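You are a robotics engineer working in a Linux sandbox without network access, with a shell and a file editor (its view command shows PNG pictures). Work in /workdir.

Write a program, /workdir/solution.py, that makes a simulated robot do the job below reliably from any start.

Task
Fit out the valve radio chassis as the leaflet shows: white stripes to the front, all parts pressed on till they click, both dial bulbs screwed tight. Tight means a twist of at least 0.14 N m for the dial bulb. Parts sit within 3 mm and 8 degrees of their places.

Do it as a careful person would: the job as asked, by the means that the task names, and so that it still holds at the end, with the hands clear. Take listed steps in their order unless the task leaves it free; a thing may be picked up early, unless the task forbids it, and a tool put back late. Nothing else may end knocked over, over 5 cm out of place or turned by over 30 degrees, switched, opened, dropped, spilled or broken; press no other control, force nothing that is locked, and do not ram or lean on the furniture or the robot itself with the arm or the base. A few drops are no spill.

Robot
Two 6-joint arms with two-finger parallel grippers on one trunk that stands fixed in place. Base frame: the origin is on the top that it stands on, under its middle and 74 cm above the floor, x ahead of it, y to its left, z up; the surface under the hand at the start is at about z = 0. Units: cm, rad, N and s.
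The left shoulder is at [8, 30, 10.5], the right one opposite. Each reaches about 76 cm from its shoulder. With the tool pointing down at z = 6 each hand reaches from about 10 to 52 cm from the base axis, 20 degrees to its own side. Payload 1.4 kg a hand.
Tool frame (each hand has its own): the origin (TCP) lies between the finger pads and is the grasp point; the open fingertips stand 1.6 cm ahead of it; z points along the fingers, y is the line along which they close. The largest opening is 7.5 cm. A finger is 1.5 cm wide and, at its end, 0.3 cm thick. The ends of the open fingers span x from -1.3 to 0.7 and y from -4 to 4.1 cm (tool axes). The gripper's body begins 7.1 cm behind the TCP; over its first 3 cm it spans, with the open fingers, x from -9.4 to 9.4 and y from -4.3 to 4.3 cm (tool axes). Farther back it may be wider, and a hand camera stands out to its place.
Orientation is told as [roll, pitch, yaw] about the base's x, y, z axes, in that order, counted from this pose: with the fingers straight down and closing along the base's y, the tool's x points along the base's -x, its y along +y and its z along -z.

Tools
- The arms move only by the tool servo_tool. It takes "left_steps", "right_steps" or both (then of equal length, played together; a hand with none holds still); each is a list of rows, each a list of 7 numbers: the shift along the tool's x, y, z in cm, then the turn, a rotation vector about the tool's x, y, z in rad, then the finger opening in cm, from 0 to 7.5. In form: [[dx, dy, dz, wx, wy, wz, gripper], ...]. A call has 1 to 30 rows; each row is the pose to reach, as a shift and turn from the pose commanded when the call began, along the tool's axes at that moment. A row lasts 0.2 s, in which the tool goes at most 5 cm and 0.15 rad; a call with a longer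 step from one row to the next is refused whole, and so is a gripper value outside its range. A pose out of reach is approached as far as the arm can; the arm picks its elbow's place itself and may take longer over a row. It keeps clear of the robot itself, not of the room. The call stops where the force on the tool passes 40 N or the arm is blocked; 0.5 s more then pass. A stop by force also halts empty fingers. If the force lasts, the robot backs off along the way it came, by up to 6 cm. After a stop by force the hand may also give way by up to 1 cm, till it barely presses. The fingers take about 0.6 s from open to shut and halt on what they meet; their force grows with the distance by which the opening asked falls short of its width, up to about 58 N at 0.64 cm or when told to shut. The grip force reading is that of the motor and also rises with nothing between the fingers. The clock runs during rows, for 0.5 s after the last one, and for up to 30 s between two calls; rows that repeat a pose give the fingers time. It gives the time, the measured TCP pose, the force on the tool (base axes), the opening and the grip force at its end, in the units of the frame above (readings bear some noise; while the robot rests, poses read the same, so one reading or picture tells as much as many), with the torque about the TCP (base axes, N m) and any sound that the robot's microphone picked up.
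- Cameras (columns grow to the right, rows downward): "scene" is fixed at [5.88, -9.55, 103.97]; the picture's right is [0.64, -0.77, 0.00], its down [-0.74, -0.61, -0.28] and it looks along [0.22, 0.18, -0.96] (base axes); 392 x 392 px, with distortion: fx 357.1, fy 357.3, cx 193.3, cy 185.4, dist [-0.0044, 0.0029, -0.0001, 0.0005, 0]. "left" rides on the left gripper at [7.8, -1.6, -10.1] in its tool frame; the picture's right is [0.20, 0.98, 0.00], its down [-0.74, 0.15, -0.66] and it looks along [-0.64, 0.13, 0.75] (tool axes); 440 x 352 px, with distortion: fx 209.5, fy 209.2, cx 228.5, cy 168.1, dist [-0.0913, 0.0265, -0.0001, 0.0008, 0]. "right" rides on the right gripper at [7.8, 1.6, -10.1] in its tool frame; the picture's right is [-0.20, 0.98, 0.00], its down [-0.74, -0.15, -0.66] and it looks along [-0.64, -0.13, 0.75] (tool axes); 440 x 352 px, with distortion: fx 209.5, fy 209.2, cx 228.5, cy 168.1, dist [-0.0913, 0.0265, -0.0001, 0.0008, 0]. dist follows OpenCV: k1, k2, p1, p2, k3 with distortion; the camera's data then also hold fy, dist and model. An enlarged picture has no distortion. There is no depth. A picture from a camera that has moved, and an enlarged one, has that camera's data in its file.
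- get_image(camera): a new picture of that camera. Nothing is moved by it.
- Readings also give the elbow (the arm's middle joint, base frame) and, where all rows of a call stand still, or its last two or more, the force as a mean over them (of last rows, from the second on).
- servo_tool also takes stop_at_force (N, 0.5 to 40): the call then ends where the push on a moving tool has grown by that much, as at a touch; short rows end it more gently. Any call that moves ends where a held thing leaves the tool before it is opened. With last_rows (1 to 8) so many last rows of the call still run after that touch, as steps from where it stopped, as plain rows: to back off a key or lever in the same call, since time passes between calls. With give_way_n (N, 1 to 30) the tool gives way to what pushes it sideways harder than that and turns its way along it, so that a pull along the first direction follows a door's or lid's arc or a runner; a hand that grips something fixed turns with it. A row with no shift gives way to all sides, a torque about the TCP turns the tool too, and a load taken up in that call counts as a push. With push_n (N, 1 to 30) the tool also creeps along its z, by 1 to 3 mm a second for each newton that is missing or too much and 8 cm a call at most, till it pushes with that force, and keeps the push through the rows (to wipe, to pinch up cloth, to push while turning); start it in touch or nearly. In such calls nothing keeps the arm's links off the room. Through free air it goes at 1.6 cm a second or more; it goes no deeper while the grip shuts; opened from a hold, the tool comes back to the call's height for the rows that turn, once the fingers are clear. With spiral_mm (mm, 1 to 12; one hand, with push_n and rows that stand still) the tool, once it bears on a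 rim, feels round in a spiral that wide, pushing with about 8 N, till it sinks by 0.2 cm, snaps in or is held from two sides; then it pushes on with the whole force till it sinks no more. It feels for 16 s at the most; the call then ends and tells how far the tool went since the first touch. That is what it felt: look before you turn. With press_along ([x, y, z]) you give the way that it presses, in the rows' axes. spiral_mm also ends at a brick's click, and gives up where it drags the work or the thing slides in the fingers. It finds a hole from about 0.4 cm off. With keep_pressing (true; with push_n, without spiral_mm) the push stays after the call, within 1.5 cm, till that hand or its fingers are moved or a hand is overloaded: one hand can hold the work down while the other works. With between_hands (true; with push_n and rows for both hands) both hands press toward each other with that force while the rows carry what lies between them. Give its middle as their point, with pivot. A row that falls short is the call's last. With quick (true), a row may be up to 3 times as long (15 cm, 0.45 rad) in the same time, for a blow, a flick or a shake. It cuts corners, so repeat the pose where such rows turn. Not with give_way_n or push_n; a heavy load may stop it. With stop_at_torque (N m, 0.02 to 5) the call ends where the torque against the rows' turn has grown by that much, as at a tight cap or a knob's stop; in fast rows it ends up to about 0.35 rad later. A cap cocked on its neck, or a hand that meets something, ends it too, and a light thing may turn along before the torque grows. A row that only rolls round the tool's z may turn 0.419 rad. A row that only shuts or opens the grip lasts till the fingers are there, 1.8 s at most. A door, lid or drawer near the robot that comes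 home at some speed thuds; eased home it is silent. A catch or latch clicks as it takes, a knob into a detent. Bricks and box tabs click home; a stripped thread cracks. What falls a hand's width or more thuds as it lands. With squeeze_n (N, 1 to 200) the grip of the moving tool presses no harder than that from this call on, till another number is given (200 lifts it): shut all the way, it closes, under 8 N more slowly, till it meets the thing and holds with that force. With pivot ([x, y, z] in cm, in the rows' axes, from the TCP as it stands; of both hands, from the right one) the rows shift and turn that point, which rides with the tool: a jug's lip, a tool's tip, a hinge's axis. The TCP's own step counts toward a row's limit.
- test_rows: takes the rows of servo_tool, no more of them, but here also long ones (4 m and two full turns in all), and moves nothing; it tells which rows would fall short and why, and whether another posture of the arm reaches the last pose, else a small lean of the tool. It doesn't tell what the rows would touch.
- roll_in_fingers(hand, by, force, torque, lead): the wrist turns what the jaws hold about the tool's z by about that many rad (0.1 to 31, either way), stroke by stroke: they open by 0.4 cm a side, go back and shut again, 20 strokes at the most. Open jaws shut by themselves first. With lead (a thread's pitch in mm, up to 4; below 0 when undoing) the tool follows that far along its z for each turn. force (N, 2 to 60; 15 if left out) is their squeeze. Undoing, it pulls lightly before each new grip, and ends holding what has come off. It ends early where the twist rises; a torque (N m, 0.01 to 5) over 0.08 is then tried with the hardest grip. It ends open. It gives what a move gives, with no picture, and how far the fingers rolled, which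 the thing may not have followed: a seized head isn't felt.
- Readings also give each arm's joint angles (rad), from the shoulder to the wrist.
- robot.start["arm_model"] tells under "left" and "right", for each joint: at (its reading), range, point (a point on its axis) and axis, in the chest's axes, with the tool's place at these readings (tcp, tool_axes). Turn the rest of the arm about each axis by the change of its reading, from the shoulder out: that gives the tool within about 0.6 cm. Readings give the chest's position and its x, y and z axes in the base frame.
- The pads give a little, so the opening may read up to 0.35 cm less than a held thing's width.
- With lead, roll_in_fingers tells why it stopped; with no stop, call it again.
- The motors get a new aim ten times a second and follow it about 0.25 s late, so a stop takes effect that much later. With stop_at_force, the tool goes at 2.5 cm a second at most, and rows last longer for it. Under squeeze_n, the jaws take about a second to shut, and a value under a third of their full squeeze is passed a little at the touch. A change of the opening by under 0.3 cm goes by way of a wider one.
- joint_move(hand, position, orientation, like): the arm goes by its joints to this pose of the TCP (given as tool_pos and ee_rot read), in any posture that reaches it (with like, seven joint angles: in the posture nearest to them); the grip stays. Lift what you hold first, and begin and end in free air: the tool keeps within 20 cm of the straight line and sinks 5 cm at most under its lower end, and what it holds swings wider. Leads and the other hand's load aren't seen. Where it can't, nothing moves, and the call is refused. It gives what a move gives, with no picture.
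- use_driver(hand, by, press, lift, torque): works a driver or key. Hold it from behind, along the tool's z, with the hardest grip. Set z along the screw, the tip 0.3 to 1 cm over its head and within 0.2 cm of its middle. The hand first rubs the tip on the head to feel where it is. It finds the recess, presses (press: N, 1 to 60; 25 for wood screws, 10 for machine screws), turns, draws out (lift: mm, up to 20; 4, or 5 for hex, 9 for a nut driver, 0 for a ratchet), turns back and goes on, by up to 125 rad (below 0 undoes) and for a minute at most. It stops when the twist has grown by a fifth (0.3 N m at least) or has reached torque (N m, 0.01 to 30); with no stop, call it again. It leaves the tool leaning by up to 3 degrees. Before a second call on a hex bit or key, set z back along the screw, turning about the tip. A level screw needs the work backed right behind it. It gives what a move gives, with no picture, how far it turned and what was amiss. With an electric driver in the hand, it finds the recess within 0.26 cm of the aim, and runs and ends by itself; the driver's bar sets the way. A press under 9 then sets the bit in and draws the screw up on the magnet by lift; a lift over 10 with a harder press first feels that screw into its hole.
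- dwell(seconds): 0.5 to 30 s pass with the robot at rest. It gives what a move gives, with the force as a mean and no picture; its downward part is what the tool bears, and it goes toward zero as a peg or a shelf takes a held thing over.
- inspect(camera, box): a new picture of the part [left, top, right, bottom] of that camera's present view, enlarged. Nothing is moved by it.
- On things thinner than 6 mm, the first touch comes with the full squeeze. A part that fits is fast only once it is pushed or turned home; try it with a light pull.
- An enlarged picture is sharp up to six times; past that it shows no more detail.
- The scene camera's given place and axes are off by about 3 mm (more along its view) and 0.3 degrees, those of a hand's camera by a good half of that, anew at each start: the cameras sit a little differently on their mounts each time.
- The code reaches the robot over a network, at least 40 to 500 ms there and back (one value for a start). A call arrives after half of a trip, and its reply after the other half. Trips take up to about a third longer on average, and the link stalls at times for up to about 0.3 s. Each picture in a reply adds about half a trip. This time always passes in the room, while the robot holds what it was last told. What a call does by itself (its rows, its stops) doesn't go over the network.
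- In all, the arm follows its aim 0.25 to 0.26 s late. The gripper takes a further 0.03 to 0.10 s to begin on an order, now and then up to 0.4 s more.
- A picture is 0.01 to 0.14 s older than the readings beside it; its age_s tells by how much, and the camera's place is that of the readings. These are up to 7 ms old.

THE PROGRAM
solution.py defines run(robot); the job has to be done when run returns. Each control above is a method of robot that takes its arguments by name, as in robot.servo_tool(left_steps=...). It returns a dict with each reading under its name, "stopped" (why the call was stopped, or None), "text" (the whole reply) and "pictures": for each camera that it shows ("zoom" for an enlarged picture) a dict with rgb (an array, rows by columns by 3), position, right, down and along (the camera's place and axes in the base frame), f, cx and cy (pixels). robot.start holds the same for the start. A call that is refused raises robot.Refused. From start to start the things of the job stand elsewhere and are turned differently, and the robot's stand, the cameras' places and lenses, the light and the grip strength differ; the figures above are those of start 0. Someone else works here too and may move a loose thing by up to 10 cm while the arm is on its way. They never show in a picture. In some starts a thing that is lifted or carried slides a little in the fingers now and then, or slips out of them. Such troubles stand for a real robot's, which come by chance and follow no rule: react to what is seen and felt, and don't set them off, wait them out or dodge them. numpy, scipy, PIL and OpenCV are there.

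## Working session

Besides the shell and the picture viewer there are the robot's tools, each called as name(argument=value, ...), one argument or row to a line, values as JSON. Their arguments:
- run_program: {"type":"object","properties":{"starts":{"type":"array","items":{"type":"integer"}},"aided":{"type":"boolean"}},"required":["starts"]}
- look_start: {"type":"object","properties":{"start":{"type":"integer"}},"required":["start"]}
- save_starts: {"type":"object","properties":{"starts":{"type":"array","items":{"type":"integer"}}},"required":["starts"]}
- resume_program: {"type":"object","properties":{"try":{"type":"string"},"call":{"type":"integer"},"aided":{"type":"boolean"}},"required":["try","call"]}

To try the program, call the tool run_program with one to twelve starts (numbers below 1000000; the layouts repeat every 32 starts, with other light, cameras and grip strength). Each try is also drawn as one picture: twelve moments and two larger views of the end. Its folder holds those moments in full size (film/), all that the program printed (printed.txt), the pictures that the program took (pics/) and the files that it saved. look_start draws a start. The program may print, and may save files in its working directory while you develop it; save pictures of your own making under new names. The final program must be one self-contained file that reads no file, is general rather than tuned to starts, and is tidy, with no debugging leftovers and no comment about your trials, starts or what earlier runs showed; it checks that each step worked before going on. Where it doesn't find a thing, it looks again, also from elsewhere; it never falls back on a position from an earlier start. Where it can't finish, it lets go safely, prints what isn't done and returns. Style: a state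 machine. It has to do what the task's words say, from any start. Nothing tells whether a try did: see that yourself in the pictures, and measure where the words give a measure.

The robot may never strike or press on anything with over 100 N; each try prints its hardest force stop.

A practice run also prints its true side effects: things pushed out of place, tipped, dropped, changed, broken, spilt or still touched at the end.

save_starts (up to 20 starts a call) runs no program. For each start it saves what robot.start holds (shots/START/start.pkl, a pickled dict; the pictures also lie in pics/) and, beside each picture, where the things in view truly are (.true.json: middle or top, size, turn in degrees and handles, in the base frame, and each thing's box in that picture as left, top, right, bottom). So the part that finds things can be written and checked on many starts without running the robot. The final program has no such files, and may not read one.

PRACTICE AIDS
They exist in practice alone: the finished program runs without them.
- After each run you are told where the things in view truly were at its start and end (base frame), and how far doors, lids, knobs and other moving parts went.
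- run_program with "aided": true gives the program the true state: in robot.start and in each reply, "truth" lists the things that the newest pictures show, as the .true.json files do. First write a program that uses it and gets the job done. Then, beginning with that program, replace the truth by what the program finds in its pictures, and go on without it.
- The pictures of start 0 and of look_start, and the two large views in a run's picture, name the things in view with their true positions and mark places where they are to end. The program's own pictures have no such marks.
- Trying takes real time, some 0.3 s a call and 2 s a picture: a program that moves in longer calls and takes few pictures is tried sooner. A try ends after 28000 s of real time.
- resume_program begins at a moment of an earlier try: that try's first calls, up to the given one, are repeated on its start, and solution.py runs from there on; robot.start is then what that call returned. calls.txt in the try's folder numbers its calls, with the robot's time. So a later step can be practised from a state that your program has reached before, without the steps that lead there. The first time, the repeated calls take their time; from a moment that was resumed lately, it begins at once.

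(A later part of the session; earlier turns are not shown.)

```bash
cd /workdir && sed -n 381,720p src/h_job.py
```

```text
        views = [view for _, view in self.views]
        self.balance_colours()
        for kind in FURNITURE:
            bench.furniture.append(Thing(kind, seek_furniture(kind, views, bench)))
        self.balance_colours()
        seek_parts(views, bench)
        bench.surveyed, self.views = True, []
        return State.SEARCH

    def search(self):
        bench = self.bench
        spots = upward(bench.cells(3))
        needs = np.full(len(spots), 0.4)
        if self.lost_at is not None:
            needs = 0.01 + np.exp(-(np.linalg.norm(spots[:, :2] - self.lost_at[:2], axis=1) / 11) ** 2)
        for kind in filter(bench.missing, set(KINDS) - bench.dropped):
            holes = bench.holes_for(kind)
            for hole in holes[bench.free_for(kind, holes), :2, 3]:
                needs += 0.7 * np.exp(-(np.linalg.norm(spots[:, :2] - hole, axis=1) / 4) ** 2)
        for _ in range(12):
            if not any(map(bench.missing, KIT)):
                break
            needs *= 1 - 0.8 * self.look_out(self.arms, spots, needs, 24)
            view = self.arm.look()
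            self.sight_chassis(view)
            self.follow_planks(view)
            seek_parts([view], bench, anywhere=True)
        else:
            bench.mistakes = []
        self.lost_at = None
        return State.CHOOSE

    def choose(self):
        uncovered = [task.place[:2] for task in self.tasks if not task.done and task.kind is not CAN]
        for task in self.tasks:
            if not task.done and task.tries < MOST_TRIES and not (task.kind is CAN and task.place[:2] in uncovered):
                break
        else:
            return State.REVIEW
        if self.mishaps >= MOST_MISHAPS:
            return State.FINISH
        if task is not self.task:
            for arm in self.arms:
                arm.novelty[:], arm.troubles = 1, []
        self.task, self.part, self.in_the_way = task, task.part, False
        task.tries += 1
        if task.part:
            return State.SCREW
        loose = [part for part in self.bench.parts if part.kind is task.kind and not part.fitted]
        if not loose:
            task.tries += 3
            return State.SEARCH
        self.part = min(loose, key=lambda part: np.linalg.norm(part.middle() - self.seat()[:3, 3]) + 30 * part.snags - 50 * part.handled)
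        return State.INSPECT

    def inspect(self):
        part, kind = self.part, self.part.kind
        spots = upward(part.ends() + kind.radius * EZ)
        if kind.stripe is not None and part.upright():
            turned = part.T @ TURNS[::2]
            spots = np.c_[apply(turned, kind.stripe[1, :3])[:, 0], turned[:, :3, :3] @ kind.stripe[1, 3:]]
        needs, part.stripe_seen = np.ones(len(spots)), False
        for _ in range(6):
            if part.misses >= 2:
                self.bench.mistakes.append((kind, part.middle()))
                return self.forget_part(part.middle())
            needs *= 1 - 0.9 * np.minimum(2 * self.look_out(self.arms, spots, needs, 20, part), 1)
            arm, wide = self.arm, self.arm.look()
            self.sight_chassis(wide)
            self.follow_planks(wide)
            view, blockers = arm.look(part.ends(), kind.radius + 2.5), self.blockers(part)
            fit = locate(part, view, self.bench, arm.uncertainty(part.T[:3, 3]))
            if fit.score < 0.2:
                part.misses += 1
                continue
            former, part.T = part.T, levelled(kind, fit.T)
            if kind in BLOCKS:
                side = pins_side(part.T, view, blockers)
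                part.T = part.T @ BLOCK_FLIP if side < 0 else part.T
                if not side and not (part.upright() and part.T[2, 3] > BOARD_TOP - 0.5):
                    part.misses += 0.5
                    continue
            turn = stripe_turn(part, view, blockers) if kind.stripe is not None and part.upright() else None
            if turn is not None:
                part.T, part.stripe_seen = part.T @ pose(rot_z(turn)), True
            if self.sight_resting(view, former, fit.score):
                self.refresh(arm.aimed(wide), part.middle())
                if kind.stripe is None or part.stripe_seen or not part.upright():
                    break
        return State.PLAN

    def plan(self):
        part, seat, parts = self.part, None if self.in_the_way else self.seat(), self.bench.parts
        self.course = self.plan_for(part, seat)
        if self.course.cost > AWKWARD and not self.in_the_way:
            gaps = {other: np.linalg.norm(other.middle()[:2] - [part.middle()[:2], seat[:2, 3]], axis=1).min() for other in parts}
            near = [other for other in sorted(parts, key=gaps.get) if other is not part and not other.fitted and gaps[other] < 16]
            for other in near[:3]:
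                parts.remove(other)
                freed = self.plan_for(part, seat)
                parts.append(other)
                eased = freed.cost < self.course.cost - 4 or len(self.course.starts.cost) < min(len(freed.starts.cost), 4)
                if eased and self.plan_for(other, None).cost < AWKWARD:
                    self.part, self.in_the_way = other, True
                    return State.INSPECT
        return State.APPROACH

    def approach(self):
        part, grips = self.part, self.course.grips
        for arm, number in self.course.picks():
            q = arm.solve(part.T @ grips.tools[number])[0]
            rungs, room = way_out(arm, self.room(arm), q, grips.openings[number])
            rungs = ladder(arm, q, np.zeros(3))[len(rungs) - 1:][:5]
            shown = self.shown(arm, rungs, part)
            goals = (arm.solve(T @ grips.tools[number])[0] for T, _, _ in self.course.goals(arm, number)[:3])
            if room > -0.15 and shown.max() > 0.4 and self.park(self.other(arm)) and arm.allowed(q) and any(map(arm.allowed, goals)):
                if self.go(arm, rungs[np.argmax(shown - 0.08 * np.arange(len(rungs)))]):
                    break
            arm.troubles.append(q)
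        else:
            self.task.tries += 0.5
            if self.course.cost < np.inf and self.task.tries < MOST_TRIES:
                return State.PLAN
            raise Mishap(f"no way to take hold of the {part.kind.name}")
        self.grip_number, self.posture = number, q
        view = arm.look(part.ends(), part.kind.radius + 2.0)
        if not self.sight_thing(part, view, resting(part.T, 0.2), 2.0) or arm.solve(part.T @ grips.tools[number])[1] < -0.01:
            arm.troubles.append(q)
            return State.CHOOSE
        return State.GRIP

    def grip(self):
        arm, part, grips, number = self.arm, self.part, self.course.grips, self.grip_number
        self.come_down(arm.solve(part.T @ grips.tools[number])[0], grips.openings[number])
        low, lift = arm.hand(), part.kind.lift + 0.2
        arm.grip(0.0)
        self.origin, self.held_width = part.T, arm.width
        part.misses = part.misses + 1 if arm.width < 0.3 else 0
        if abs(arm.width + 0.12 - grips.widths[number]) > (0.45 if number < len(grips.exact) else 1.5):
            raise Mishap(f"the fingers don't have the {part.kind.name} as they should")
        # A part that went in without a click is pressed once more before it is drawn out again.
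        once_more = self.task.presses % 2 and not self.in_the_way and self.entered()
        if once_more:
            turn = difference(part.T, self.seat())[5]
            self.seated, self.plank, self.goal = True, None, pose(rot_z(turn), self.task.place)
        else:
            arm.glide(arm.solve(shifted(low, np.outer(np.linspace(0, lift, 6), EZ)))[0], 0.15, rest=1)
            if arm.hand()[2, 3] - low[2, 3] < 0.45:
                raise Mishap(f"the {part.kind.name} doesn't come up")
        hold = inv(low) @ part.T
        self.hold = self.first_hold = shifted(hold, -apply(hold, grips.pinches[number])[1] * EY)
        self.setbacks, arm.snapped, part.handled = 0, False, True
        return State.PRESS if once_more else State.CARRY

    def carry(self):
        arm, kind = self.arm, self.part.kind
        room, load = self.room(arm, self.part), moved_balls(self.hold, kind.balls)
        goals = self.course.goals(arm, self.grip_number) if self.setbacks < 2 and self.task.tries < MOST_TRIES else []
        back = [(self.origin, False, self.bench.plank_under(kind, self.origin))]
        for T, self.seated, self.plank in chain(goals, back, self.course.refuges(arm, self.grip_number)):
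            self.goal = inv(self.base()) @ T
            heights = (kind.rise if self.seated else kind.tail) + np.array([1.2, 0.8, 0.4])
            q, margins = arm.solve(shifted(T, np.outer(np.r_[heights, 0], EZ)) @ inv(self.hold))
            above, self.posture = q[np.argmax(margins > min(0.01, margins[2] - 1e-6))], q[-1]
            if margins[2:].min() > -0.005 and arm.allowed(q[-1]) and self.travel(arm, above, room, load):
                return State.INSERT if self.seated or self.plank else State.SET_DOWN
            arm.troubles.append(self.posture)
        raise Mishap(f"no way to carry the {kind.name}")

    def set_down(self):
        if not self.plank:
            if not self.sight_goal() and self.setbacks < 2:
                raise Mishap(f"the place for the {self.part.kind.name} doesn't show")
            self.align(0.5)
        for depth in (0.3, 0.7, 1.1, 1.5, 1.9):
            self.lower(-depth, 0.06)
            if self.height() > 0.3 - depth:
                break
        return State.RELEASE

    def insert(self):
        arm, kind = self.arm, self.part.kind
        rise, entry = (kind.rise, kind.entry) if self.seated else (kind.tail, kind.tail)
        if not self.sight_goal():
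            raise Mishap(f"the place for the {kind.name} doesn't show")
        if rise > entry + 1:
            self.align(rise + 0.3)
            self.sight_goal()
            self.align(rise + 0.3)
        for radius in (0.18, 0.35, 0.5):
            self.align(entry + 0.25)
            self.sight_goal()
            self.align(entry + 0.25)
            self.lower(entry - 0.65, 0.04, 1.5)
            caught = entry - (0.16 if kind is BULB else 0.3)
            if self.height() > caught or kind is BULB:
                self.stir(entry - 0.65, radius)
            if self.height() < caught or arm.snapped:
                return State.PRESS if self.seated and kind is not BULB else State.RELEASE if self.seated else State.SET_DOWN
        raise Mishap(f"the {kind.name} doesn't go in")

    def press(self):
        arm = self.arm
        self.task.presses += 1
        for push in np.arange(PUSH_STEP, self.part.kind.push + 1, PUSH_STEP):
            if not arm.snapped:
                q = arm.solve(self.target(max(self.height() - 0.4, -0.2)) @ inv(self.hold))[0]
                arm.follow([q + arm.give(q, self.target()[:3, 3], push)], 0.2, rest=2)
        return State.RELEASE

    def release(self):
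        part = self.part
        part.T = self.target(max(self.height(), 0) if self.seated and not self.arm.snapped else 0)
        if self.seated and part.kind is BULB:
            self.task.part, part.fitted = part, True
        elif self.seated and self.arm.snapped and self.height() < 0.4:
            self.task.done = part.fitted = True
        self.let_go(self.held_width + FINGER_PLAY)
        return State.CHECK if self.seated and part.kind is not BULB else State.CHOOSE

    def screw(self):
        seat = self.seat()
        for arm, tools in self.strokes(seat[:3, 3] + BULB_PINCH * EZ)[:8]:
            self.posture, end = arm.solve(tools[[0, -1]])[0]
            if self.park(self.other(arm)) and arm.allowed(self.posture) and arm.allowed(end):
                if self.go(arm, way_out(arm, self.room(arm), self.posture, 2.6)[0][-1]):
                    break
        else:
            raise Mishap("no room to turn the dial bulb")
        view = arm.look(self.part.ends(), 4.5)
        self.sight_chassis(view)
        if not self.sits(view, 0.7):
            self.task.part, self.task.tight, self.part.fitted = None, False, False
            return State.CHOOSE
        self.come_down(arm.solve(tools[0])[0], 2.6)
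        task, twists = self.task, [0.05]
        for _ in range(int(260 / len(tools)) + 4):
            arm.grip(0.0, BULB_SQUEEZE)
            if not 1.1 < arm.width < 1.52:
                raise Mishap("the fingers don't have the dial bulb as they should")
            # Should the fingers slide off during a stroke, the next one is a short one that tests the twist.
            was_tight, task.tight = task.tight, True
            stroke = tools[:10] if was_tight else tools
            arm.glide(arm.solve(stroke)[0], 0.95, 2.0, seat[:3, 3], rest=1)
            task.tight = arm.twist > np.median(twists) + BULB_TIGHT
            if was_tight and task.tight:
                task.done, self.part.T = True, shifted(seat, -0.2 * EZ)
                self.let_go(2.6)
                return State.CHOOSE
            if task.tight:
                arm.follow([arm.joints], 0.2)
            else:
                twists.append(arm.twist)
            arm.grip(2.6)
            arm.glide(arm.solve(stroke[::-1])[0], 1.0)
            arm.settle(tools[0], within=0.1, tries=2)
        raise Mishap("the dial bulb doesn't get tight")

    def sits(self, view, within):
        """Whether a picture shows the part on its seat, no higher than so much."""
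        part, seat = self.part, self.seat()
        fit = fit_shape(part.kind.shape, part.T, [view], spread((0.05, 0.05, 0.3), 0.03), (8, 5, 3, 2), self.blockers(part), count=300)
        return fit.score > 0.15 and fit.T[2, 3] - seat[2, 3] < within

    def check(self):
        if not self.task.done:
            view = self.arm.look(self.part.ends(), 4.5)
            self.sight_chassis(view)
            self.task.done = self.part.fitted = bool(self.arm.snapped and self.sits(view, 0.3))
        if not self.task.done:
            self.arm.troubles.append(self.posture)
        return State.CHOOSE

    def recover(self):
        arm = self.arm
        if not self.bench.surveyed:
            self.bench.furniture = []
            return State.FIND_CHASSIS
        if self.posture is not None:
            arm.troubles.append(self.posture)
        if self.part is not None:
            self.part.snags += 1
        arm.play([arm.aim] * 2)
        if self.holding():
            self.setbacks += 1
            if self.seated and arm.snapped:
                return State.RELEASE
            if self.setbacks > 4:
                return State.PUT_BY
            self.rise(2)
            return State.CARRY
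        dropped = self.hold is not None
        if arm.opening < 7.4:
            self.let_go(max(arm.width + 0.6, min(self.held_width or 0, 4)))
        elif not arm.aim_known:
            self.rise(3)
            arm.renew_aim()
        if dropped:
            return self.forget_part(arm.hand()[:3, 3])
        return State.CHOOSE

    def put_by(self):
        """Lowers a part that can't be carried anywhere onto what is under it."""
        arm = self.arm
        for _ in range(40):
            lower = shifted(arm.hand(), -0.8 * EZ)
            arm.glide(arm.solve(blend(arm.hand(), lower, np.linspace(0, 1, 3)))[0], 0.1, rest=1)
            if arm.hand()[2, 3] > lower[2, 3] + 0.5:
                break
        self.part.T = arm.hand() @ self.hold
        self.bench.dropped.add(self.part.kind)
        self.let_go(self.held_width + FINGER_PLAY)
        return State.CHOOSE

    def review(self):
        """Gives what is left undone another go, now that the bench is emptier."""
        if self.reviewed:
            return State.FINISH
        self.reviewed, self.task = True, None
        for task in self.tasks:
            task.tries = MOST_TRIES // 2
        return State.CHOOSE

    def finish(self):
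        if self.holding():
            self.put_by()
        elif self.arm.opening < 7.4:
            self.let_go(max(self.arm.width + 0.6, 2.6))
        for arm in sorted(self.arms, key=lambda arm: arm is not self.arm):
            self.park(arm)
        return State.DONE


def run(robot):
    Fitter(robot).run()
```

```bash
cd /workdir && cat src/[a-h]_*.py > solution.py && python lint.py solution.py; python -c "import solution" && wc solution.py && cp solution.py tmp/final_1.py && grep -n "truth\|open(\|imwrite\|pickle\|print(" solution.py; df -h /workdir | tail -1
```

```text
undefined set()
unknown attrs set()
unused ['__add__', 'approach', 'calibrate', 'carry', 'check', 'choose', 'find_chassis', 'finish', 'insert', 'plan', 'press', 'recover', 'release', 'review', 'screw', 'set_down', 'survey']
long lines []
  2648  17620 142074 solution.py
1979:                print(f"{state.name.lower()}: {mishap}")
1984:                print(f"Not done: the {task.kind.name} at {task.place[:2]} on the chassis.")
/dev/vda        252G  5.8G   76G   8% /
```

run_program(
  starts=[78,82,83,84,85,86,87,88,91,92,93,94],
  aided=false,
)

```text
start 78: the program ran to its end; ended at 2178 s after 1511 calls; force stops 0; side effects: none; picture: runs/035_start78/film.png
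truly, at the start (base frame, cm): valve radio chassis middle [27.2, 41.7, 4.4], turned -90.0 degrees; red valve middle [25.0, 71.7, 5.8], turned -74.0 degrees; red valve middle [24.5, 64.7, 5.8], turned -119.0 degrees; gold valve middle [31.4, 71.3, 5.8], turned -109.0 degrees; clear glass valve middle [30.9, 64.3, 6.2], turned -64.0 degrees; black valve middle [37.8, 70.9, 6.0], turned -124.0 degrees; green coil middle [45.6, 34.4, 3.1], turned 168.0 degrees; yellow coil middle [52.5, 6.2, 3.1], turned 80.0 degrees; purple coil middle [59.1, 13.5, 3.1], turned 161.0 degrees; screening can middle [44.2, 70.5, 5.6], turned -94.0 degrees; screening can middle [18.6, 72.1, 5.6], turned -94.0 degrees; screening can middle [18.2, 65.1, 5.6], turned -94.0 degrees; blue capacitor middle [8.2, 48.3, 1.5], turned 30.0 degrees; blue capacitor middle [56.9, 69.6, 1.5], turned 46.0 degrees; dial bulb middle [28.4, 20.0, 2.7], turned -90.0 degrees; dial bulb middle [28.4, 13.0, 2.7], turned -90.0 degrees
truly, at the end (base frame, cm): valve radio chassis middle [27.2, 41.7, 4.4], turned -90.0 degrees; red valve middle [27.6, 50.1, 9.7], turned -88.0 degrees; red valve middle [27.6, 38.9, 9.7], turned -88.0 degrees; gold valve middle [27.6, 27.7, 9.7], turned -88.0 degrees; clear glass valve middle [34.4, 55.2, 10.1], turned -89.0 degrees; black valve middle [34.4, 36.1, 9.9], turned -90.0 degrees; screening can middle [27.6, 33.3, 7.8], turned -122.0 degrees; screening can middle [27.6, 55.7, 7.8], turned -106.0 degrees; screening can middle [27.6, 44.5, 7.8], turned -150.0 degrees; blue capacitor middle [34.4, 42.7, 8.6], turned 33.0 degrees; blue capacitor middle [34.4, 48.9, 8.6], turned 52.0 degrees; dial bulb middle [19.9, 51.3, 6.5], turned -2.0 degrees; dial bulb middle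 [19.9, 32.1, 6.5], turned 15.0 degrees; brown fluted knob middle [19.9, 46.6, 5.8], turned -95.0 degrees; brown fluted knob middle [19.9, 36.8, 5.8], turned -64.0 degrees; black fluted knob middle [19.9, 41.7, 5.8], turned 15.0 degrees
insert: the orange block doesn't go in
insert: the orange block doesn't go in

start 82: the program ran to its end; ended at 2246 s after 1365 calls; force stops 0; side effects: none; picture: runs/035_start82/film.png
truly, at the start (base frame, cm): valve radio chassis middle [24.2, 36.5, 4.4], turned -91.0 degrees; red valve middle [23.4, 66.0, 5.8], turned -70.0 degrees; red valve middle [23.4, 59.0, 5.8], turned -115.0 degrees; gold valve middle [29.8, 66.0, 5.8], turned -105.0 degrees; clear glass valve middle [29.8, 59.0, 6.2], turned -60.0 degrees; black valve middle [36.2, 66.0, 6.0], turned -120.0 degrees; green coil middle [44.6, 33.7, 3.1], turned -48.0 degrees; yellow coil middle [52.9, 6.6, 3.1], turned -69.0 degrees; purple coil middle [41.4, 26.7, 3.1], turned 9.0 degrees; screening can middle [42.6, 66.0, 5.6], turned -90.0 degrees; screening can middle [17.0, 66.0, 5.6], turned -90.0 degrees; screening can middle [17.0, 59.0, 5.6], turned -90.0 degrees; blue capacitor middle [7.4, 58.1, 1.5], turned -1.0 degrees; blue capacitor middle [41.7, 45.0, 1.5], turned 138.0 degrees; dial bulb middle [24.0, 14.6, 2.7], turned -92.0 degrees; dial bulb middle [23.7, 7.6, 2.7], turned -92.0 degrees
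truly, at the end (base frame, cm): valve radio chassis middle [24.2, 36.5, 4.4], turned -91.0 degrees; red valve middle [24.8, 44.9, 9.7], turned -90.0 degrees; gold valve middle [24.3, 22.5, 9.7], turned -91.0 degrees; clear glass valve middle [31.7, 49.8, 10.1], turned -90.0 degrees; black valve middle [31.3, 30.7, 9.9], turned -90.0 degrees; screening can middle [24.9, 50.5, 7.8], turned -119.0 degrees; screening can middle [24.7, 39.3, 7.8], turned 150.0 degrees; screening can middle [24.4, 28.1, 7.8], turned 164.0 degrees; blue capacitor middle [31.5, 43.5, 8.6], turned 15.0 degrees; blue capacitor middle [31.4, 37.3, 8.6], turned 145.0 degrees; dial bulb middle [17.1, 46.2, 6.5], turned 13.0 degrees; brown fluted knob middle [17.0, 41.5, 5.8], turned 48.0 degrees; black fluted knob middle [16.9, 36.6, 5.8], turned 13.0 degrees; fuse plug middle [17.2, 50.6, 6.2], turned 89.0 degrees; new loudspeaker middle [23.0, -42.2, 1.9], turned -90.0 degrees; valve block middle [30.0, 62.5, 1.0], turned -90.0 degrees
set_down: stopped in row 9 (left hand): the held thing left the tool; the commanded pose is now the measured one

start 83: the program ran to its end; ended at 3096 s after 1609 calls; force stops 0; side effects: none; picture: runs/035_start83/film.png
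truly, at the start (base frame, cm): valve radio chassis middle [30.6, 12.5, 4.4], turned -91.0 degrees; red valve middle [28.4, 41.0, 5.8], turned -70.0 degrees; red valve middle [28.4, 34.0, 5.8], turned -115.0 degrees; gold valve middle [34.8, 41.0, 5.8], turned -105.0 degrees; clear glass valve middle [34.8, 34.0, 6.2], turned -60.0 degrees; black valve middle [41.2, 41.0, 6.0], turned -120.0 degrees; green coil middle [8.5, -4.1, 3.1], turned -15.0 degrees; yellow coil middle [56.8, -12.9, 3.1], turned 156.0 degrees; purple coil middle [50.1, -2.5, 3.1], turned 3.0 degrees; screening can middle [47.6, 41.0, 5.6], turned -90.0 degrees; screening can middle [22.0, 41.0, 5.6], turned -90.0 degrees; screening can middle [22.0, 34.0, 5.6], turned -90.0 degrees; blue capacitor middle [49.1, 7.0, 1.5], turned -76.0 degrees; blue capacitor middle [47.8, 18.3, 1.5], turned -166.0 degrees; dial bulb middle [28.4, -10.0, 2.7], turned -90.0 degrees; dial bulb middle [28.4, -17.0, 2.7], turned -90.0 degrees
truly, at the end (base frame, cm): valve radio chassis middle [30.6, 12.5, 4.4], turned -91.0 degrees; red valve middle [31.2, 20.9, 9.7], turned -91.0 degrees; red valve middle [30.9, 9.7, 9.7], turned -93.0 degrees; gold valve middle [30.7, -1.5, 9.7], turned -92.0 degrees; clear glass valve middle [38.2, 25.9, 10.1], turned -92.0 degrees; black valve middle [37.7, 6.8, 9.9], turned -91.0 degrees; screening can middle [31.3, 26.5, 7.8], turned -106.0 degrees; screening can middle [31.1, 15.3, 7.8], turned -121.0 degrees; screening can middle [30.8, 4.1, 7.8], turned -135.0 degrees; blue capacitor middle [37.8, 13.3, 8.6], turned 11.0 degrees; blue capacitor middle [37.9, 19.5, 8.6], turned 175.0 degrees; dial bulb middle [23.5, 22.3, 6.5], turned -163.0 degrees; dial bulb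 middle [23.1, 3.1, 6.5], turned -62.0 degrees; brown fluted knob middle [23.4, 17.6, 5.8], turned -161.0 degrees; brown fluted knob middle [23.2, 7.8, 5.8], turned 43.0 degrees; black fluted knob middle [23.3, 12.7, 5.8], turned -56.0 degrees
screw: stopped in row 21 (right hand): the held thing left the tool; the commanded pose is now the measured one
grip: the fingers don't have the capacitor as they should
press: stopped in row 7 (right hand): the arm was blocked; the commanded pose is now the measured one

start 84: the program ran to its end; ended at 2294 s after 1489 calls; force stops 4, the hardest at 58 N; side effects: none; picture: runs/035_start84/film.png
truly, at the start (base frame, cm): valve radio chassis middle [29.5, 21.0, 4.4], turned -90.0 degrees; red valve middle [21.1, 51.0, 5.8], turned -70.0 degrees; red valve middle [21.1, 44.0, 5.8], turned -115.0 degrees; gold valve middle [27.5, 51.0, 5.8], turned -105.0 degrees; clear glass valve middle [27.5, 44.0, 6.2], turned -60.0 degrees; black valve middle [33.9, 51.0, 6.0], turned -120.0 degrees; green coil middle [60.4, -4.4, 3.1], turned -163.0 degrees; yellow coil middle [46.2, 20.6, 3.1], turned 162.0 degrees; purple coil middle [41.5, -1.8, 3.6], turned -83.0 degrees; screening can middle [40.3, 51.1, 5.6], turned -90.0 degrees; screening can middle [14.7, 50.9, 5.6], turned -90.0 degrees; screening can middle [14.7, 43.9, 5.6], turned -90.0 degrees; blue capacitor middle [47.5, 31.2, 1.5], turned -94.0 degrees; blue capacitor middle [49.0, 49.6, 1.5], turned -146.0 degrees; dial bulb middle [28.7, -1.2, 2.7], turned -93.0 degrees; dial bulb middle [28.4, -8.2, 2.7], turned -93.0 degrees
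truly, at the end (base frame, cm): valve radio chassis middle [29.5, 21.0, 4.4], turned -90.0 degrees; red valve middle [29.9, 29.4, 9.7], turned -89.0 degrees; red valve middle [29.9, 18.2, 9.7], turned -88.0 degrees; gold valve middle [29.9, 7.0, 9.7], turned -89.0 degrees; clear glass valve middle [36.8, 34.5, 10.1], turned -90.0 degrees; black valve middle [36.7, 15.4, 9.9], turned -89.0 degrees; screening can middle [29.9, 23.8, 7.8], turned -137.0 degrees; screening can middle [30.0, 35.0, 7.8], turned -104.0 degrees; screening can middle [29.9, 12.6, 7.8], turned -91.0 degrees; blue capacitor middle [36.7, 22.0, 8.6], turned -11.0 degrees; blue capacitor middle [5.2, -22.8, 1.5], turned -16.0 degrees; dial bulb middle [22.2, 30.6, 6.5], turned -16.0 degrees; dial bulb middle [22.2, 11.4, 6.5], turned -180.0 degrees; brown fluted knob middle [22.2, 25.9, 5.8], turned -119.0 degrees; brown fluted knob middle [22.2, 16.1, 5.8], turned 38.0 degrees; black fluted knob middle [22.2, 21.0, 5.8], turned -126.0 degrees
grip: the arm fell short
grip: the arm fell short
carry: stopped in row 5 (right hand): the force on the tool passed its limit at 46 N (the readings are from after the stop); the commanded pose is now the measured one
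carry: stopped in row 5 (right hand): the force on the tool passed its limit at 58 N (the readings are from after the stop); the commanded pose is now the measured one
carry: stopped in row 5 (right hand): the force on the tool passed its limit at 40 N (the readings are from after the stop); the commanded pose is now the measured one
carry: stopped in row 5 (right hand): the force on the tool passed its limit at 52 N (the readings are from after the stop); the commanded pose is now the measured one
grip: the capacitor doesn't come up
grip: the hand doesn't get over the thing
grip: the hand met something on its way down
approach: no way to take hold of the capacitor
grip: the hand met something on its way down
grip: the hand doesn't get over the thing
grip: the hand met something on its way down
grip: the arm fell short
grip: the hand met something on its way down
grip: the arm fell short
Not done: the capacitor at (7.2, 7.2) on the chassis.

start 85: the program ran to its end; ended at 1713 s after 1171 calls; force stops 0; side effects: none; picture: runs/035_start85/film.png
truly, at the start (base frame, cm): valve radio chassis middle [31.3, 12.5, 4.4], turned -91.0 degrees; red valve middle [28.4, 41.0, 5.8], turned -70.0 degrees; red valve middle [28.4, 34.0, 5.8], turned -115.0 degrees; gold valve middle [34.8, 41.0, 5.8], turned -105.0 degrees; clear glass valve middle [34.8, 34.0, 6.2], turned -60.0 degrees; black valve middle [41.2, 41.0, 6.0], turned -120.0 degrees; green coil middle [46.2, -1.1, 3.1], turned -150.0 degrees; yellow coil middle [53.9, -24.5, 3.1], turned 128.0 degrees; purple coil middle [60.2, -17.8, 3.1], turned 125.0 degrees; screening can middle [47.6, 41.0, 5.6], turned -90.0 degrees; screening can middle [22.0, 34.0, 5.6], turned -90.0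 degrees; blue capacitor middle [14.6, 22.3, 1.5], turned 171.0 degrees; blue capacitor middle [48.1, 19.0, 1.5], turned -147.0 degrees; dial bulb middle [26.6, -10.2, 2.7], turned -92.0 degrees; dial bulb middle [26.4, -17.2, 2.7], turned -92.0 degrees; brown fluted knob middle [20.2, -10.0, 3.0], turned -92.0 degrees
truly, at the end (base frame, cm): valve radio chassis middle [31.3, 12.5, 4.4], turned -91.0 degrees; red valve middle [31.9, 20.8, 9.7], turned -92.0 degrees; red valve middle [31.6, 9.6, 9.7], turned -90.0 degrees; gold valve middle [31.4, -1.5, 9.7], turned -91.0 degrees; clear glass valve middle [38.8, 25.8, 10.1], turned -90.0 degrees; black valve middle [38.4, 6.7, 9.9], turned -92.0 degrees; screening can middle [32.0, 26.5, 7.8], turned -106.0 degrees; screening can middle [31.8, 15.3, 7.8], turned -137.0 degrees; screening can middle [31.5, 4.1, 7.8], turned 103.0 degrees; blue capacitor middle [38.6, 19.5, 8.6], turned -5.0 degrees; blue capacitor middle [38.5, 13.3, 8.6], turned 122.0 degrees; dial bulb middle [24.2, 22.2, 6.5], turned -152.0 degrees; dial bulb middle [23.8, 3.0, 6.5], turned -137.0 degrees; brown fluted knob middle [24.1, 17.5, 5.8], turned 24.0 degrees; brown fluted knob middle [23.9, 7.7, 5.8], turned 102.0 degrees; black fluted knob middle [24.0, 12.6, 5.8], turned -158.0 degrees

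start 86: the program ran to its end; ended at 1952 s after 1181 calls; force stops 0; side effects: none; picture: runs/035_start86/film.png
truly, at the start (base frame, cm): valve radio chassis middle [25.0, 12.0, 4.4], turned -90.0 degrees; red valve middle [23.4, 41.0, 5.8], turned -70.0 degrees; red valve middle [23.4, 34.0, 5.8], turned -115.0 degrees; gold valve middle [29.8, 41.0, 5.8], turned -105.0 degrees; clear glass valve middle [29.8, 34.0, 6.2], turned -60.0 degrees; black valve middle [36.2, 41.0, 6.0], turned -120.0 degrees; green coil middle [57.5, -22.3, 3.1], turned -157.0 degrees; yellow coil middle [43.5, -0.5, 1.5], turned 176.0 degrees; purple coil middle [53.6, -15.7, 3.1], turned 140.0 degrees; screening can middle [42.6, 41.0, 5.6], turned -90.0 degrees; screening can middle [17.0, 41.0, 5.6], turned -90.0 degrees; screening can middle [17.0, 34.0, 5.6], turned -90.0 degrees; blue capacitor middle [40.8, 22.9, 1.5], turned -174.0 degrees; blue capacitor middle [58.1, 40.9, 1.5], turned -27.0 degrees; dial bulb middle [23.0, -10.1, 2.7], turned -89.0 degrees; dial bulb middle [23.1, -17.1, 2.7], turned -89.0 degrees
truly, at the end (base frame, cm): valve radio chassis middle [25.0, 12.0, 4.4], turned -90.0 degrees; red valve middle [25.4, 20.4, 9.7], turned -92.0 degrees; red valve middle [25.4, 9.2, 9.7], turned -88.0 degrees; gold valve middle [25.3, -2.0, 9.8], turned -91.0 degrees; clear glass valve middle [32.3, 25.5, 10.1], turned -90.0 degrees; black valve middle [32.2, 6.4, 9.9], turned -90.0 degrees; screening can middle [25.4, 26.0, 7.8], turned -106.0 degrees; screening can middle [25.4, 14.8, 7.8], turned -119.0 degrees; screening can middle [25.4, 3.6, 7.8], turned 166.0 degrees; blue capacitor middle [32.2, 13.0, 8.6], turned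 161.0 degrees; blue capacitor middle [32.2, 19.2, 8.6], turned 161.0 degrees; dial bulb middle [17.7, 21.6, 6.5], turned -123.0 degrees; dial bulb middle [17.7, 2.4, 6.5], turned -58.0 degrees; brown fluted knob middle [17.7, 16.9, 5.8], turned -88.0 degrees; brown fluted knob middle [17.7, 7.1, 5.8], turned 9.0 degrees; black fluted knob middle [17.7, 12.0, 5.8], turned -43.0 degrees

start 87: the program ran to its end; ended at 1566 s after 1110 calls; force stops 0; side effects: none; picture: runs/035_start87/film.png
truly, at the start (base frame, cm): valve radio chassis middle [27.8, 12.5, 4.4], turned -90.0 degrees; red valve middle [28.1, 41.5, 5.8], turned -68.0 degrees; red valve middle [28.3, 34.5, 5.8], turned -113.0 degrees; gold valve middle [34.5, 41.7, 5.8], turned -103.0 degrees; clear glass valve middle [34.7, 34.7, 6.2], turned -58.0 degrees; black valve middle [40.9, 41.9, 6.0], turned -118.0 degrees; green coil middle [41.8, -22.3, 3.1], turned 121.0 degrees; yellow coil middle [43.8, 1.9, 3.1], turned 152.0 degrees; purple coil middle [49.9, 1.6, 3.1], turned -126.0 degrees; screening can middle [47.3, 42.0, 5.6], turned -88.0 degrees; screening can middle [21.9, 34.3, 5.6], turned -88.0 degrees; blue capacitor middle [10.5, 13.0, 1.5], turned 176.0 degrees; blue capacitor middle [47.7, 17.2, 1.5], turned -169.0 degrees; dial bulb middle [28.4, -10.0, 2.7], turned -90.0 degrees; dial bulb middle [28.4, -17.0, 2.7], turned -90.0 degrees; brown fluted knob middle [34.5, -11.3, 3.0], turned -106.0 degrees
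truly, at the end (base frame, cm): valve radio chassis middle [27.8, 12.5, 4.4], turned -90.0 degrees; red valve middle [28.3, 20.9, 9.7], turned -91.0 degrees; red valve middle [28.2, 9.7, 9.7], turned -89.0 degrees; gold valve middle [28.1, -1.5, 9.7], turned -89.0 degrees; clear glass valve middle [35.2, 26.0, 10.1], turned -91.0 degrees; black valve middle [35.0, 6.9, 9.9], turned -90.0 degrees; screening can middle [28.3, 26.5, 7.8], turned -104.0 degrees; screening can middle [28.2, 15.3, 7.8], turned -135.0 degrees; screening can middle [28.2, 4.1, 7.8], turned 104.0 degrees; blue capacitor middle [35.1, 19.7, 8.6], turned 76.0 degrees; blue capacitor middle [35.0, 13.5, 8.6], turned 135.0 degrees; dial bulb middle [20.6, 22.1, 6.5], turned -132.0 degrees; dial bulb middle [20.5, 2.9, 6.5], turned -138.0 degrees; brown fluted knob middle [20.6, 17.4, 5.8], turned 13.0 degrees; brown fluted knob middle [20.5, 7.6, 5.8], turned -104.0 degrees; black fluted knob middle [20.5, 12.5, 5.8], turned -130.0 degrees
press: stopped in row 7 (right hand): the arm was blocked; the commanded pose is now the measured one
press: stopped in row 7 (right hand): the arm was blocked; the commanded pose is now the measured one

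start 88: the program ran to its end; ended at 1716 s after 1201 calls; force stops 0; side effects: none; picture: runs/035_start88/film.png
truly, at the start (base frame, cm): valve radio chassis middle [29.7, 12.6, 4.4], turned -91.0 degrees; red valve middle [28.4, 41.0, 5.8], turned -70.0 degrees; red valve middle [28.4, 34.0, 5.8], turned -115.0 degrees; gold valve middle [34.8, 41.0, 5.8], turned -105.0 degrees; clear glass valve middle [34.8, 34.0, 6.2], turned -60.0 degrees; black valve middle [41.2, 41.0, 6.0], turned -120.0 degrees; green coil middle [45.4, 6.7, 3.1], turned 1.0 degrees; yellow coil middle [48.7, -21.9, 3.1], turned -117.0 degrees; purple coil middle [40.8, -22.6, 3.1], turned 172.0 degrees; screening can middle [47.6, 41.0, 5.6], turned -90.0 degrees; screening can middle [22.0, 34.0, 5.6], turned -90.0 degrees; blue capacitor middle [50.8, 27.1, 1.5], turned -31.0 degrees; blue capacitor middle [47.8, 20.6, 1.5], turned 49.0 degrees; dial bulb middle [28.4, -10.0, 2.7], turned -90.0 degrees; dial bulb middle [28.4, -17.0, 2.7], turned -90.0 degrees; brown fluted knob middle [33.8, -15.5, 3.0], turned 82.0 degrees
truly, at the end (base frame, cm): valve radio chassis middle [29.7, 12.6, 4.4], turned -91.0 degrees; red valve middle [30.2, 21.1, 9.8], turned -92.0 degrees; red valve middle [30.0, 9.9, 9.7], turned -90.0 degrees; gold valve middle [29.8, -1.4, 9.7], turned -91.0 degrees; clear glass valve middle [37.2, 26.0, 10.1], turned -91.0 degrees; black valve middle [36.8, 6.9, 9.9], turned -90.0 degrees; screening can middle [30.3, 26.6, 7.8], turned -107.0 degrees; screening can middle [30.1, 15.4, 7.8], turned -137.0 degrees; screening can middle [29.9, 4.2, 7.8], turned -120.0 degrees; blue capacitor middle [37.0, 19.7, 8.6], turned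 -47.0 degrees; blue capacitor middle [36.9, 13.5, 8.6], turned 145.0 degrees; dial bulb middle [22.6, 22.4, 6.5], turned 67.0 degrees; dial bulb middle [22.2, 3.2, 6.5], turned -151.0 degrees; brown fluted knob middle [22.3, 7.9, 5.8], turned -135.0 degrees; brown fluted knob middle [22.5, 17.7, 5.8], turned -170.0 degrees; black fluted knob middle [22.4, 12.8, 5.8], turned -114.0 degrees

start 91: the program ran to its end; ended at 1883 s after 1258 calls; force stops 0; side effects: none; picture: runs/035_start91/film.png
truly, at the start (base frame, cm): valve radio chassis middle [26.3, 12.1, 4.4], turned -90.0 degrees; red valve middle [28.1, 41.1, 5.8], turned -72.0 degrees; red valve middle [27.9, 34.1, 5.8], turned -117.0 degrees; gold valve middle [34.5, 40.9, 5.8], turned -107.0 degrees; clear glass valve middle [34.3, 33.9, 6.2], turned -62.0 degrees; black valve middle [40.9, 40.7, 6.0], turned -122.0 degrees; green coil middle [55.9, -24.2, 3.1], turned -75.0 degrees; yellow coil middle [44.5, -22.7, 3.1], turned -2.0 degrees; purple coil middle [42.8, 12.7, 3.1], turned 141.0 degrees; screening can middle [47.3, 40.5, 5.6], turned -92.0 degrees; screening can middle [21.7, 41.4, 5.6], turned -92.0 degrees; screening can middle [21.5, 34.4, 5.6], turned -92.0 degrees; blue capacitor middle [43.4, 21.6, 1.5], turned -124.0 degrees; blue capacitor middle [43.2, 3.4, 1.5], turned 147.0 degrees; dial bulb middle [28.4, -10.0, 2.7], turned -90.0 degrees; dial bulb middle [28.4, -17.0, 2.7], turned -90.0 degrees
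truly, at the end (base frame, cm): valve radio chassis middle [26.3, 12.2, 4.4], turned -90.0 degrees; red valve middle [26.6, 20.5, 9.7], turned -90.0 degrees; red valve middle [26.7, 9.4, 9.7], turned -88.0 degrees; gold valve middle [26.7, -1.9, 9.7], turned -91.0 degrees; clear glass valve middle [33.5, 25.7, 10.1], turned -90.0 degrees; black valve middle [33.5, 6.6, 9.9], turned -89.0 degrees; screening can middle [26.6, 26.2, 7.8], turned -104.0 degrees; screening can middle [26.6, 15.0, 7.8], turned -134.0 degrees; screening can middle [26.7, 3.8, 7.8], turned 180.0 degrees; blue capacitor middle [33.4, 19.4, 8.6], turned -131.0 degrees; blue capacitor middle [33.5, 13.2, 8.6], turned -15.0 degrees; dial bulb middle [18.9, 21.7, 6.5], turned 78.0 degrees; dial bulb middle [19.0, 2.5, 6.5], turned -61.0 degrees; brown fluted knob middle [18.9, 17.0, 5.8], turned -158.0 degrees; brown fluted knob middle [19.0, 7.2, 5.8], turned 19.0 degrees; black fluted knob middle [19.0, 12.1, 5.8], turned 121.0 degrees
set_down: the capacitor has slipped out
recover: stopped in row 2 (left hand): the held thing left the tool; the commanded pose is now the measured one

start 92: the simulator could not run this start; take another

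start 93: the program ran to its end; ended at 1767 s after 1260 calls; force stops 0; side effects: none; picture: runs/035_start93/film.png
truly, at the start (base frame, cm): valve radio chassis middle [30.0, 12.0, 4.4], turned -90.0 degrees; red valve middle [29.2, 40.9, 5.8], turned -70.0 degrees; red valve middle [29.2, 33.9, 5.8], turned -115.0 degrees; gold valve middle [35.6, 40.8, 5.8], turned -105.0 degrees; clear glass valve middle [35.6, 33.8, 6.2], turned -60.0 degrees; black valve middle [42.0, 40.8, 6.0], turned -120.0 degrees; green coil middle [49.6, 10.5, 3.1], turned -97.0 degrees; yellow coil middle [56.9, -15.2, 3.1], turned 100.0 degrees; purple coil middle [10.1, -5.3, 3.1], turned -79.0 degrees; screening can middle [48.4, 40.8, 5.6], turned -90.0 degrees; screening can middle [22.8, 33.9, 5.6], turned -90.0 degrees; blue capacitor middle [13.3, 17.7, 1.5], turned 165.0 degrees; blue capacitor middle [47.4, 24.1, 1.5], turned 111.0 degrees; dial bulb middle [29.0, -9.3, 2.7], turned -90.0 degrees; dial bulb middle [29.0, -16.3, 2.7], turned -90.0 degrees; brown fluted knob middle [22.6, -9.3, 3.0], turned -90.0 degrees
truly, at the end (base frame, cm): valve radio chassis middle [30.0, 12.0, 4.4], turned -90.0 degrees; red valve middle [30.4, 20.4, 9.7], turned -90.0 degrees; red valve middle [30.4, 9.2, 9.7], turned -90.0 degrees; gold valve middle [30.4, -2.0, 9.7], turned -90.0 degrees; clear glass valve middle [37.3, 25.5, 10.1], turned -90.0 degrees; black valve middle [37.2, 6.4, 9.9], turned -90.0 degrees; screening can middle [30.4, 26.0, 7.8], turned -105.0 degrees; screening can middle [30.4, 14.8, 7.8], turned -134.0 degrees; screening can middle [30.4, 3.6, 7.8], turned -61.0 degrees; blue capacitor middle [37.2, 19.2, 8.6], turned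 -19.0 degrees; blue capacitor middle [37.2, 13.0, 8.6], turned 71.0 degrees; dial bulb middle [22.7, 21.6, 6.5], turned -151.0 degrees; dial bulb middle [22.7, 2.4, 6.5], turned -45.0 degrees; brown fluted knob middle [22.7, 16.9, 5.8], turned -144.0 degrees; brown fluted knob middle [22.7, 7.1, 5.8], turned -122.0 degrees; black fluted knob middle [22.7, 12.0, 5.8], turned -117.0 degrees

start 94: the program ran to its end; ended at 2069 s after 1381 calls; force stops 0; side effects: none; picture: runs/035_start94/film.png
truly, at the start (base frame, cm): valve radio chassis middle [30.0, 12.0, 4.4], turned -90.0 degrees; red valve middle [26.5, 40.8, 5.8], turned -68.0 degrees; red valve middle [26.8, 33.8, 5.8], turned -113.0 degrees; gold valve middle [32.9, 41.1, 5.8], turned -103.0 degrees; clear glass valve middle [33.2, 34.1, 6.2], turned -58.0 degrees; black valve middle [39.3, 41.3, 6.0], turned -118.0 degrees; green coil middle [58.7, -14.2, 3.1], turned 32.0 degrees; yellow coil middle [13.4, -13.5, 3.1], turned 3.0 degrees; purple coil middle [49.3, -4.6, 1.5], turned 174.0 degrees; screening can middle [45.7, 41.6, 5.6], turned -88.0 degrees; screening can middle [20.1, 40.6, 5.6], turned -88.0 degrees; screening can middle [20.4, 33.6, 5.6], turned -88.0 degrees; blue capacitor middle [44.1, 22.3, 1.5], turned -177.0 degrees; blue capacitor middle [50.9, 5.9, 1.5], turned -154.0 degrees; dial bulb middle [28.5, -11.0, 2.7], turned -89.0 degrees; dial bulb middle [28.6, -18.0, 2.7], turned -89.0 degrees
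truly, at the end (base frame, cm): valve radio chassis middle [30.0, 12.0, 4.4], turned -90.0 degrees; red valve middle [30.4, 20.4, 9.7], turned -92.0 degrees; red valve middle [30.4, 9.2, 9.7], turned -91.0 degrees; gold valve middle [30.4, -2.0, 9.7], turned -90.0 degrees; clear glass valve middle [37.3, 25.5, 10.1], turned -90.0 degrees; black valve middle [37.2, 6.4, 9.9], turned -89.0 degrees; screening can middle [30.4, 3.6, 7.8], turned -104.0 degrees; screening can middle [30.4, 26.0, 7.8], turned -90.0 degrees; screening can middle [30.4, 14.8, 7.8], turned 121.0 degrees; blue capacitor middle [37.2, 13.0, 8.6], turned -3.0 degrees; blue capacitor middle [37.2, 19.2, 8.6], turned 10.0 degrees; dial bulb middle [22.7, 21.6, 6.5], turned 46.0 degrees; dial bulb middle [22.7, 2.4, 6.5], turned -141.0 degrees; brown fluted knob middle [22.7, 7.1, 5.8], turned 170.0 degrees; brown fluted knob middle [22.7, 16.9, 5.8], turned -78.0 degrees; black fluted knob middle [22.7, 12.0, 5.8], turned -145.0 degrees
```

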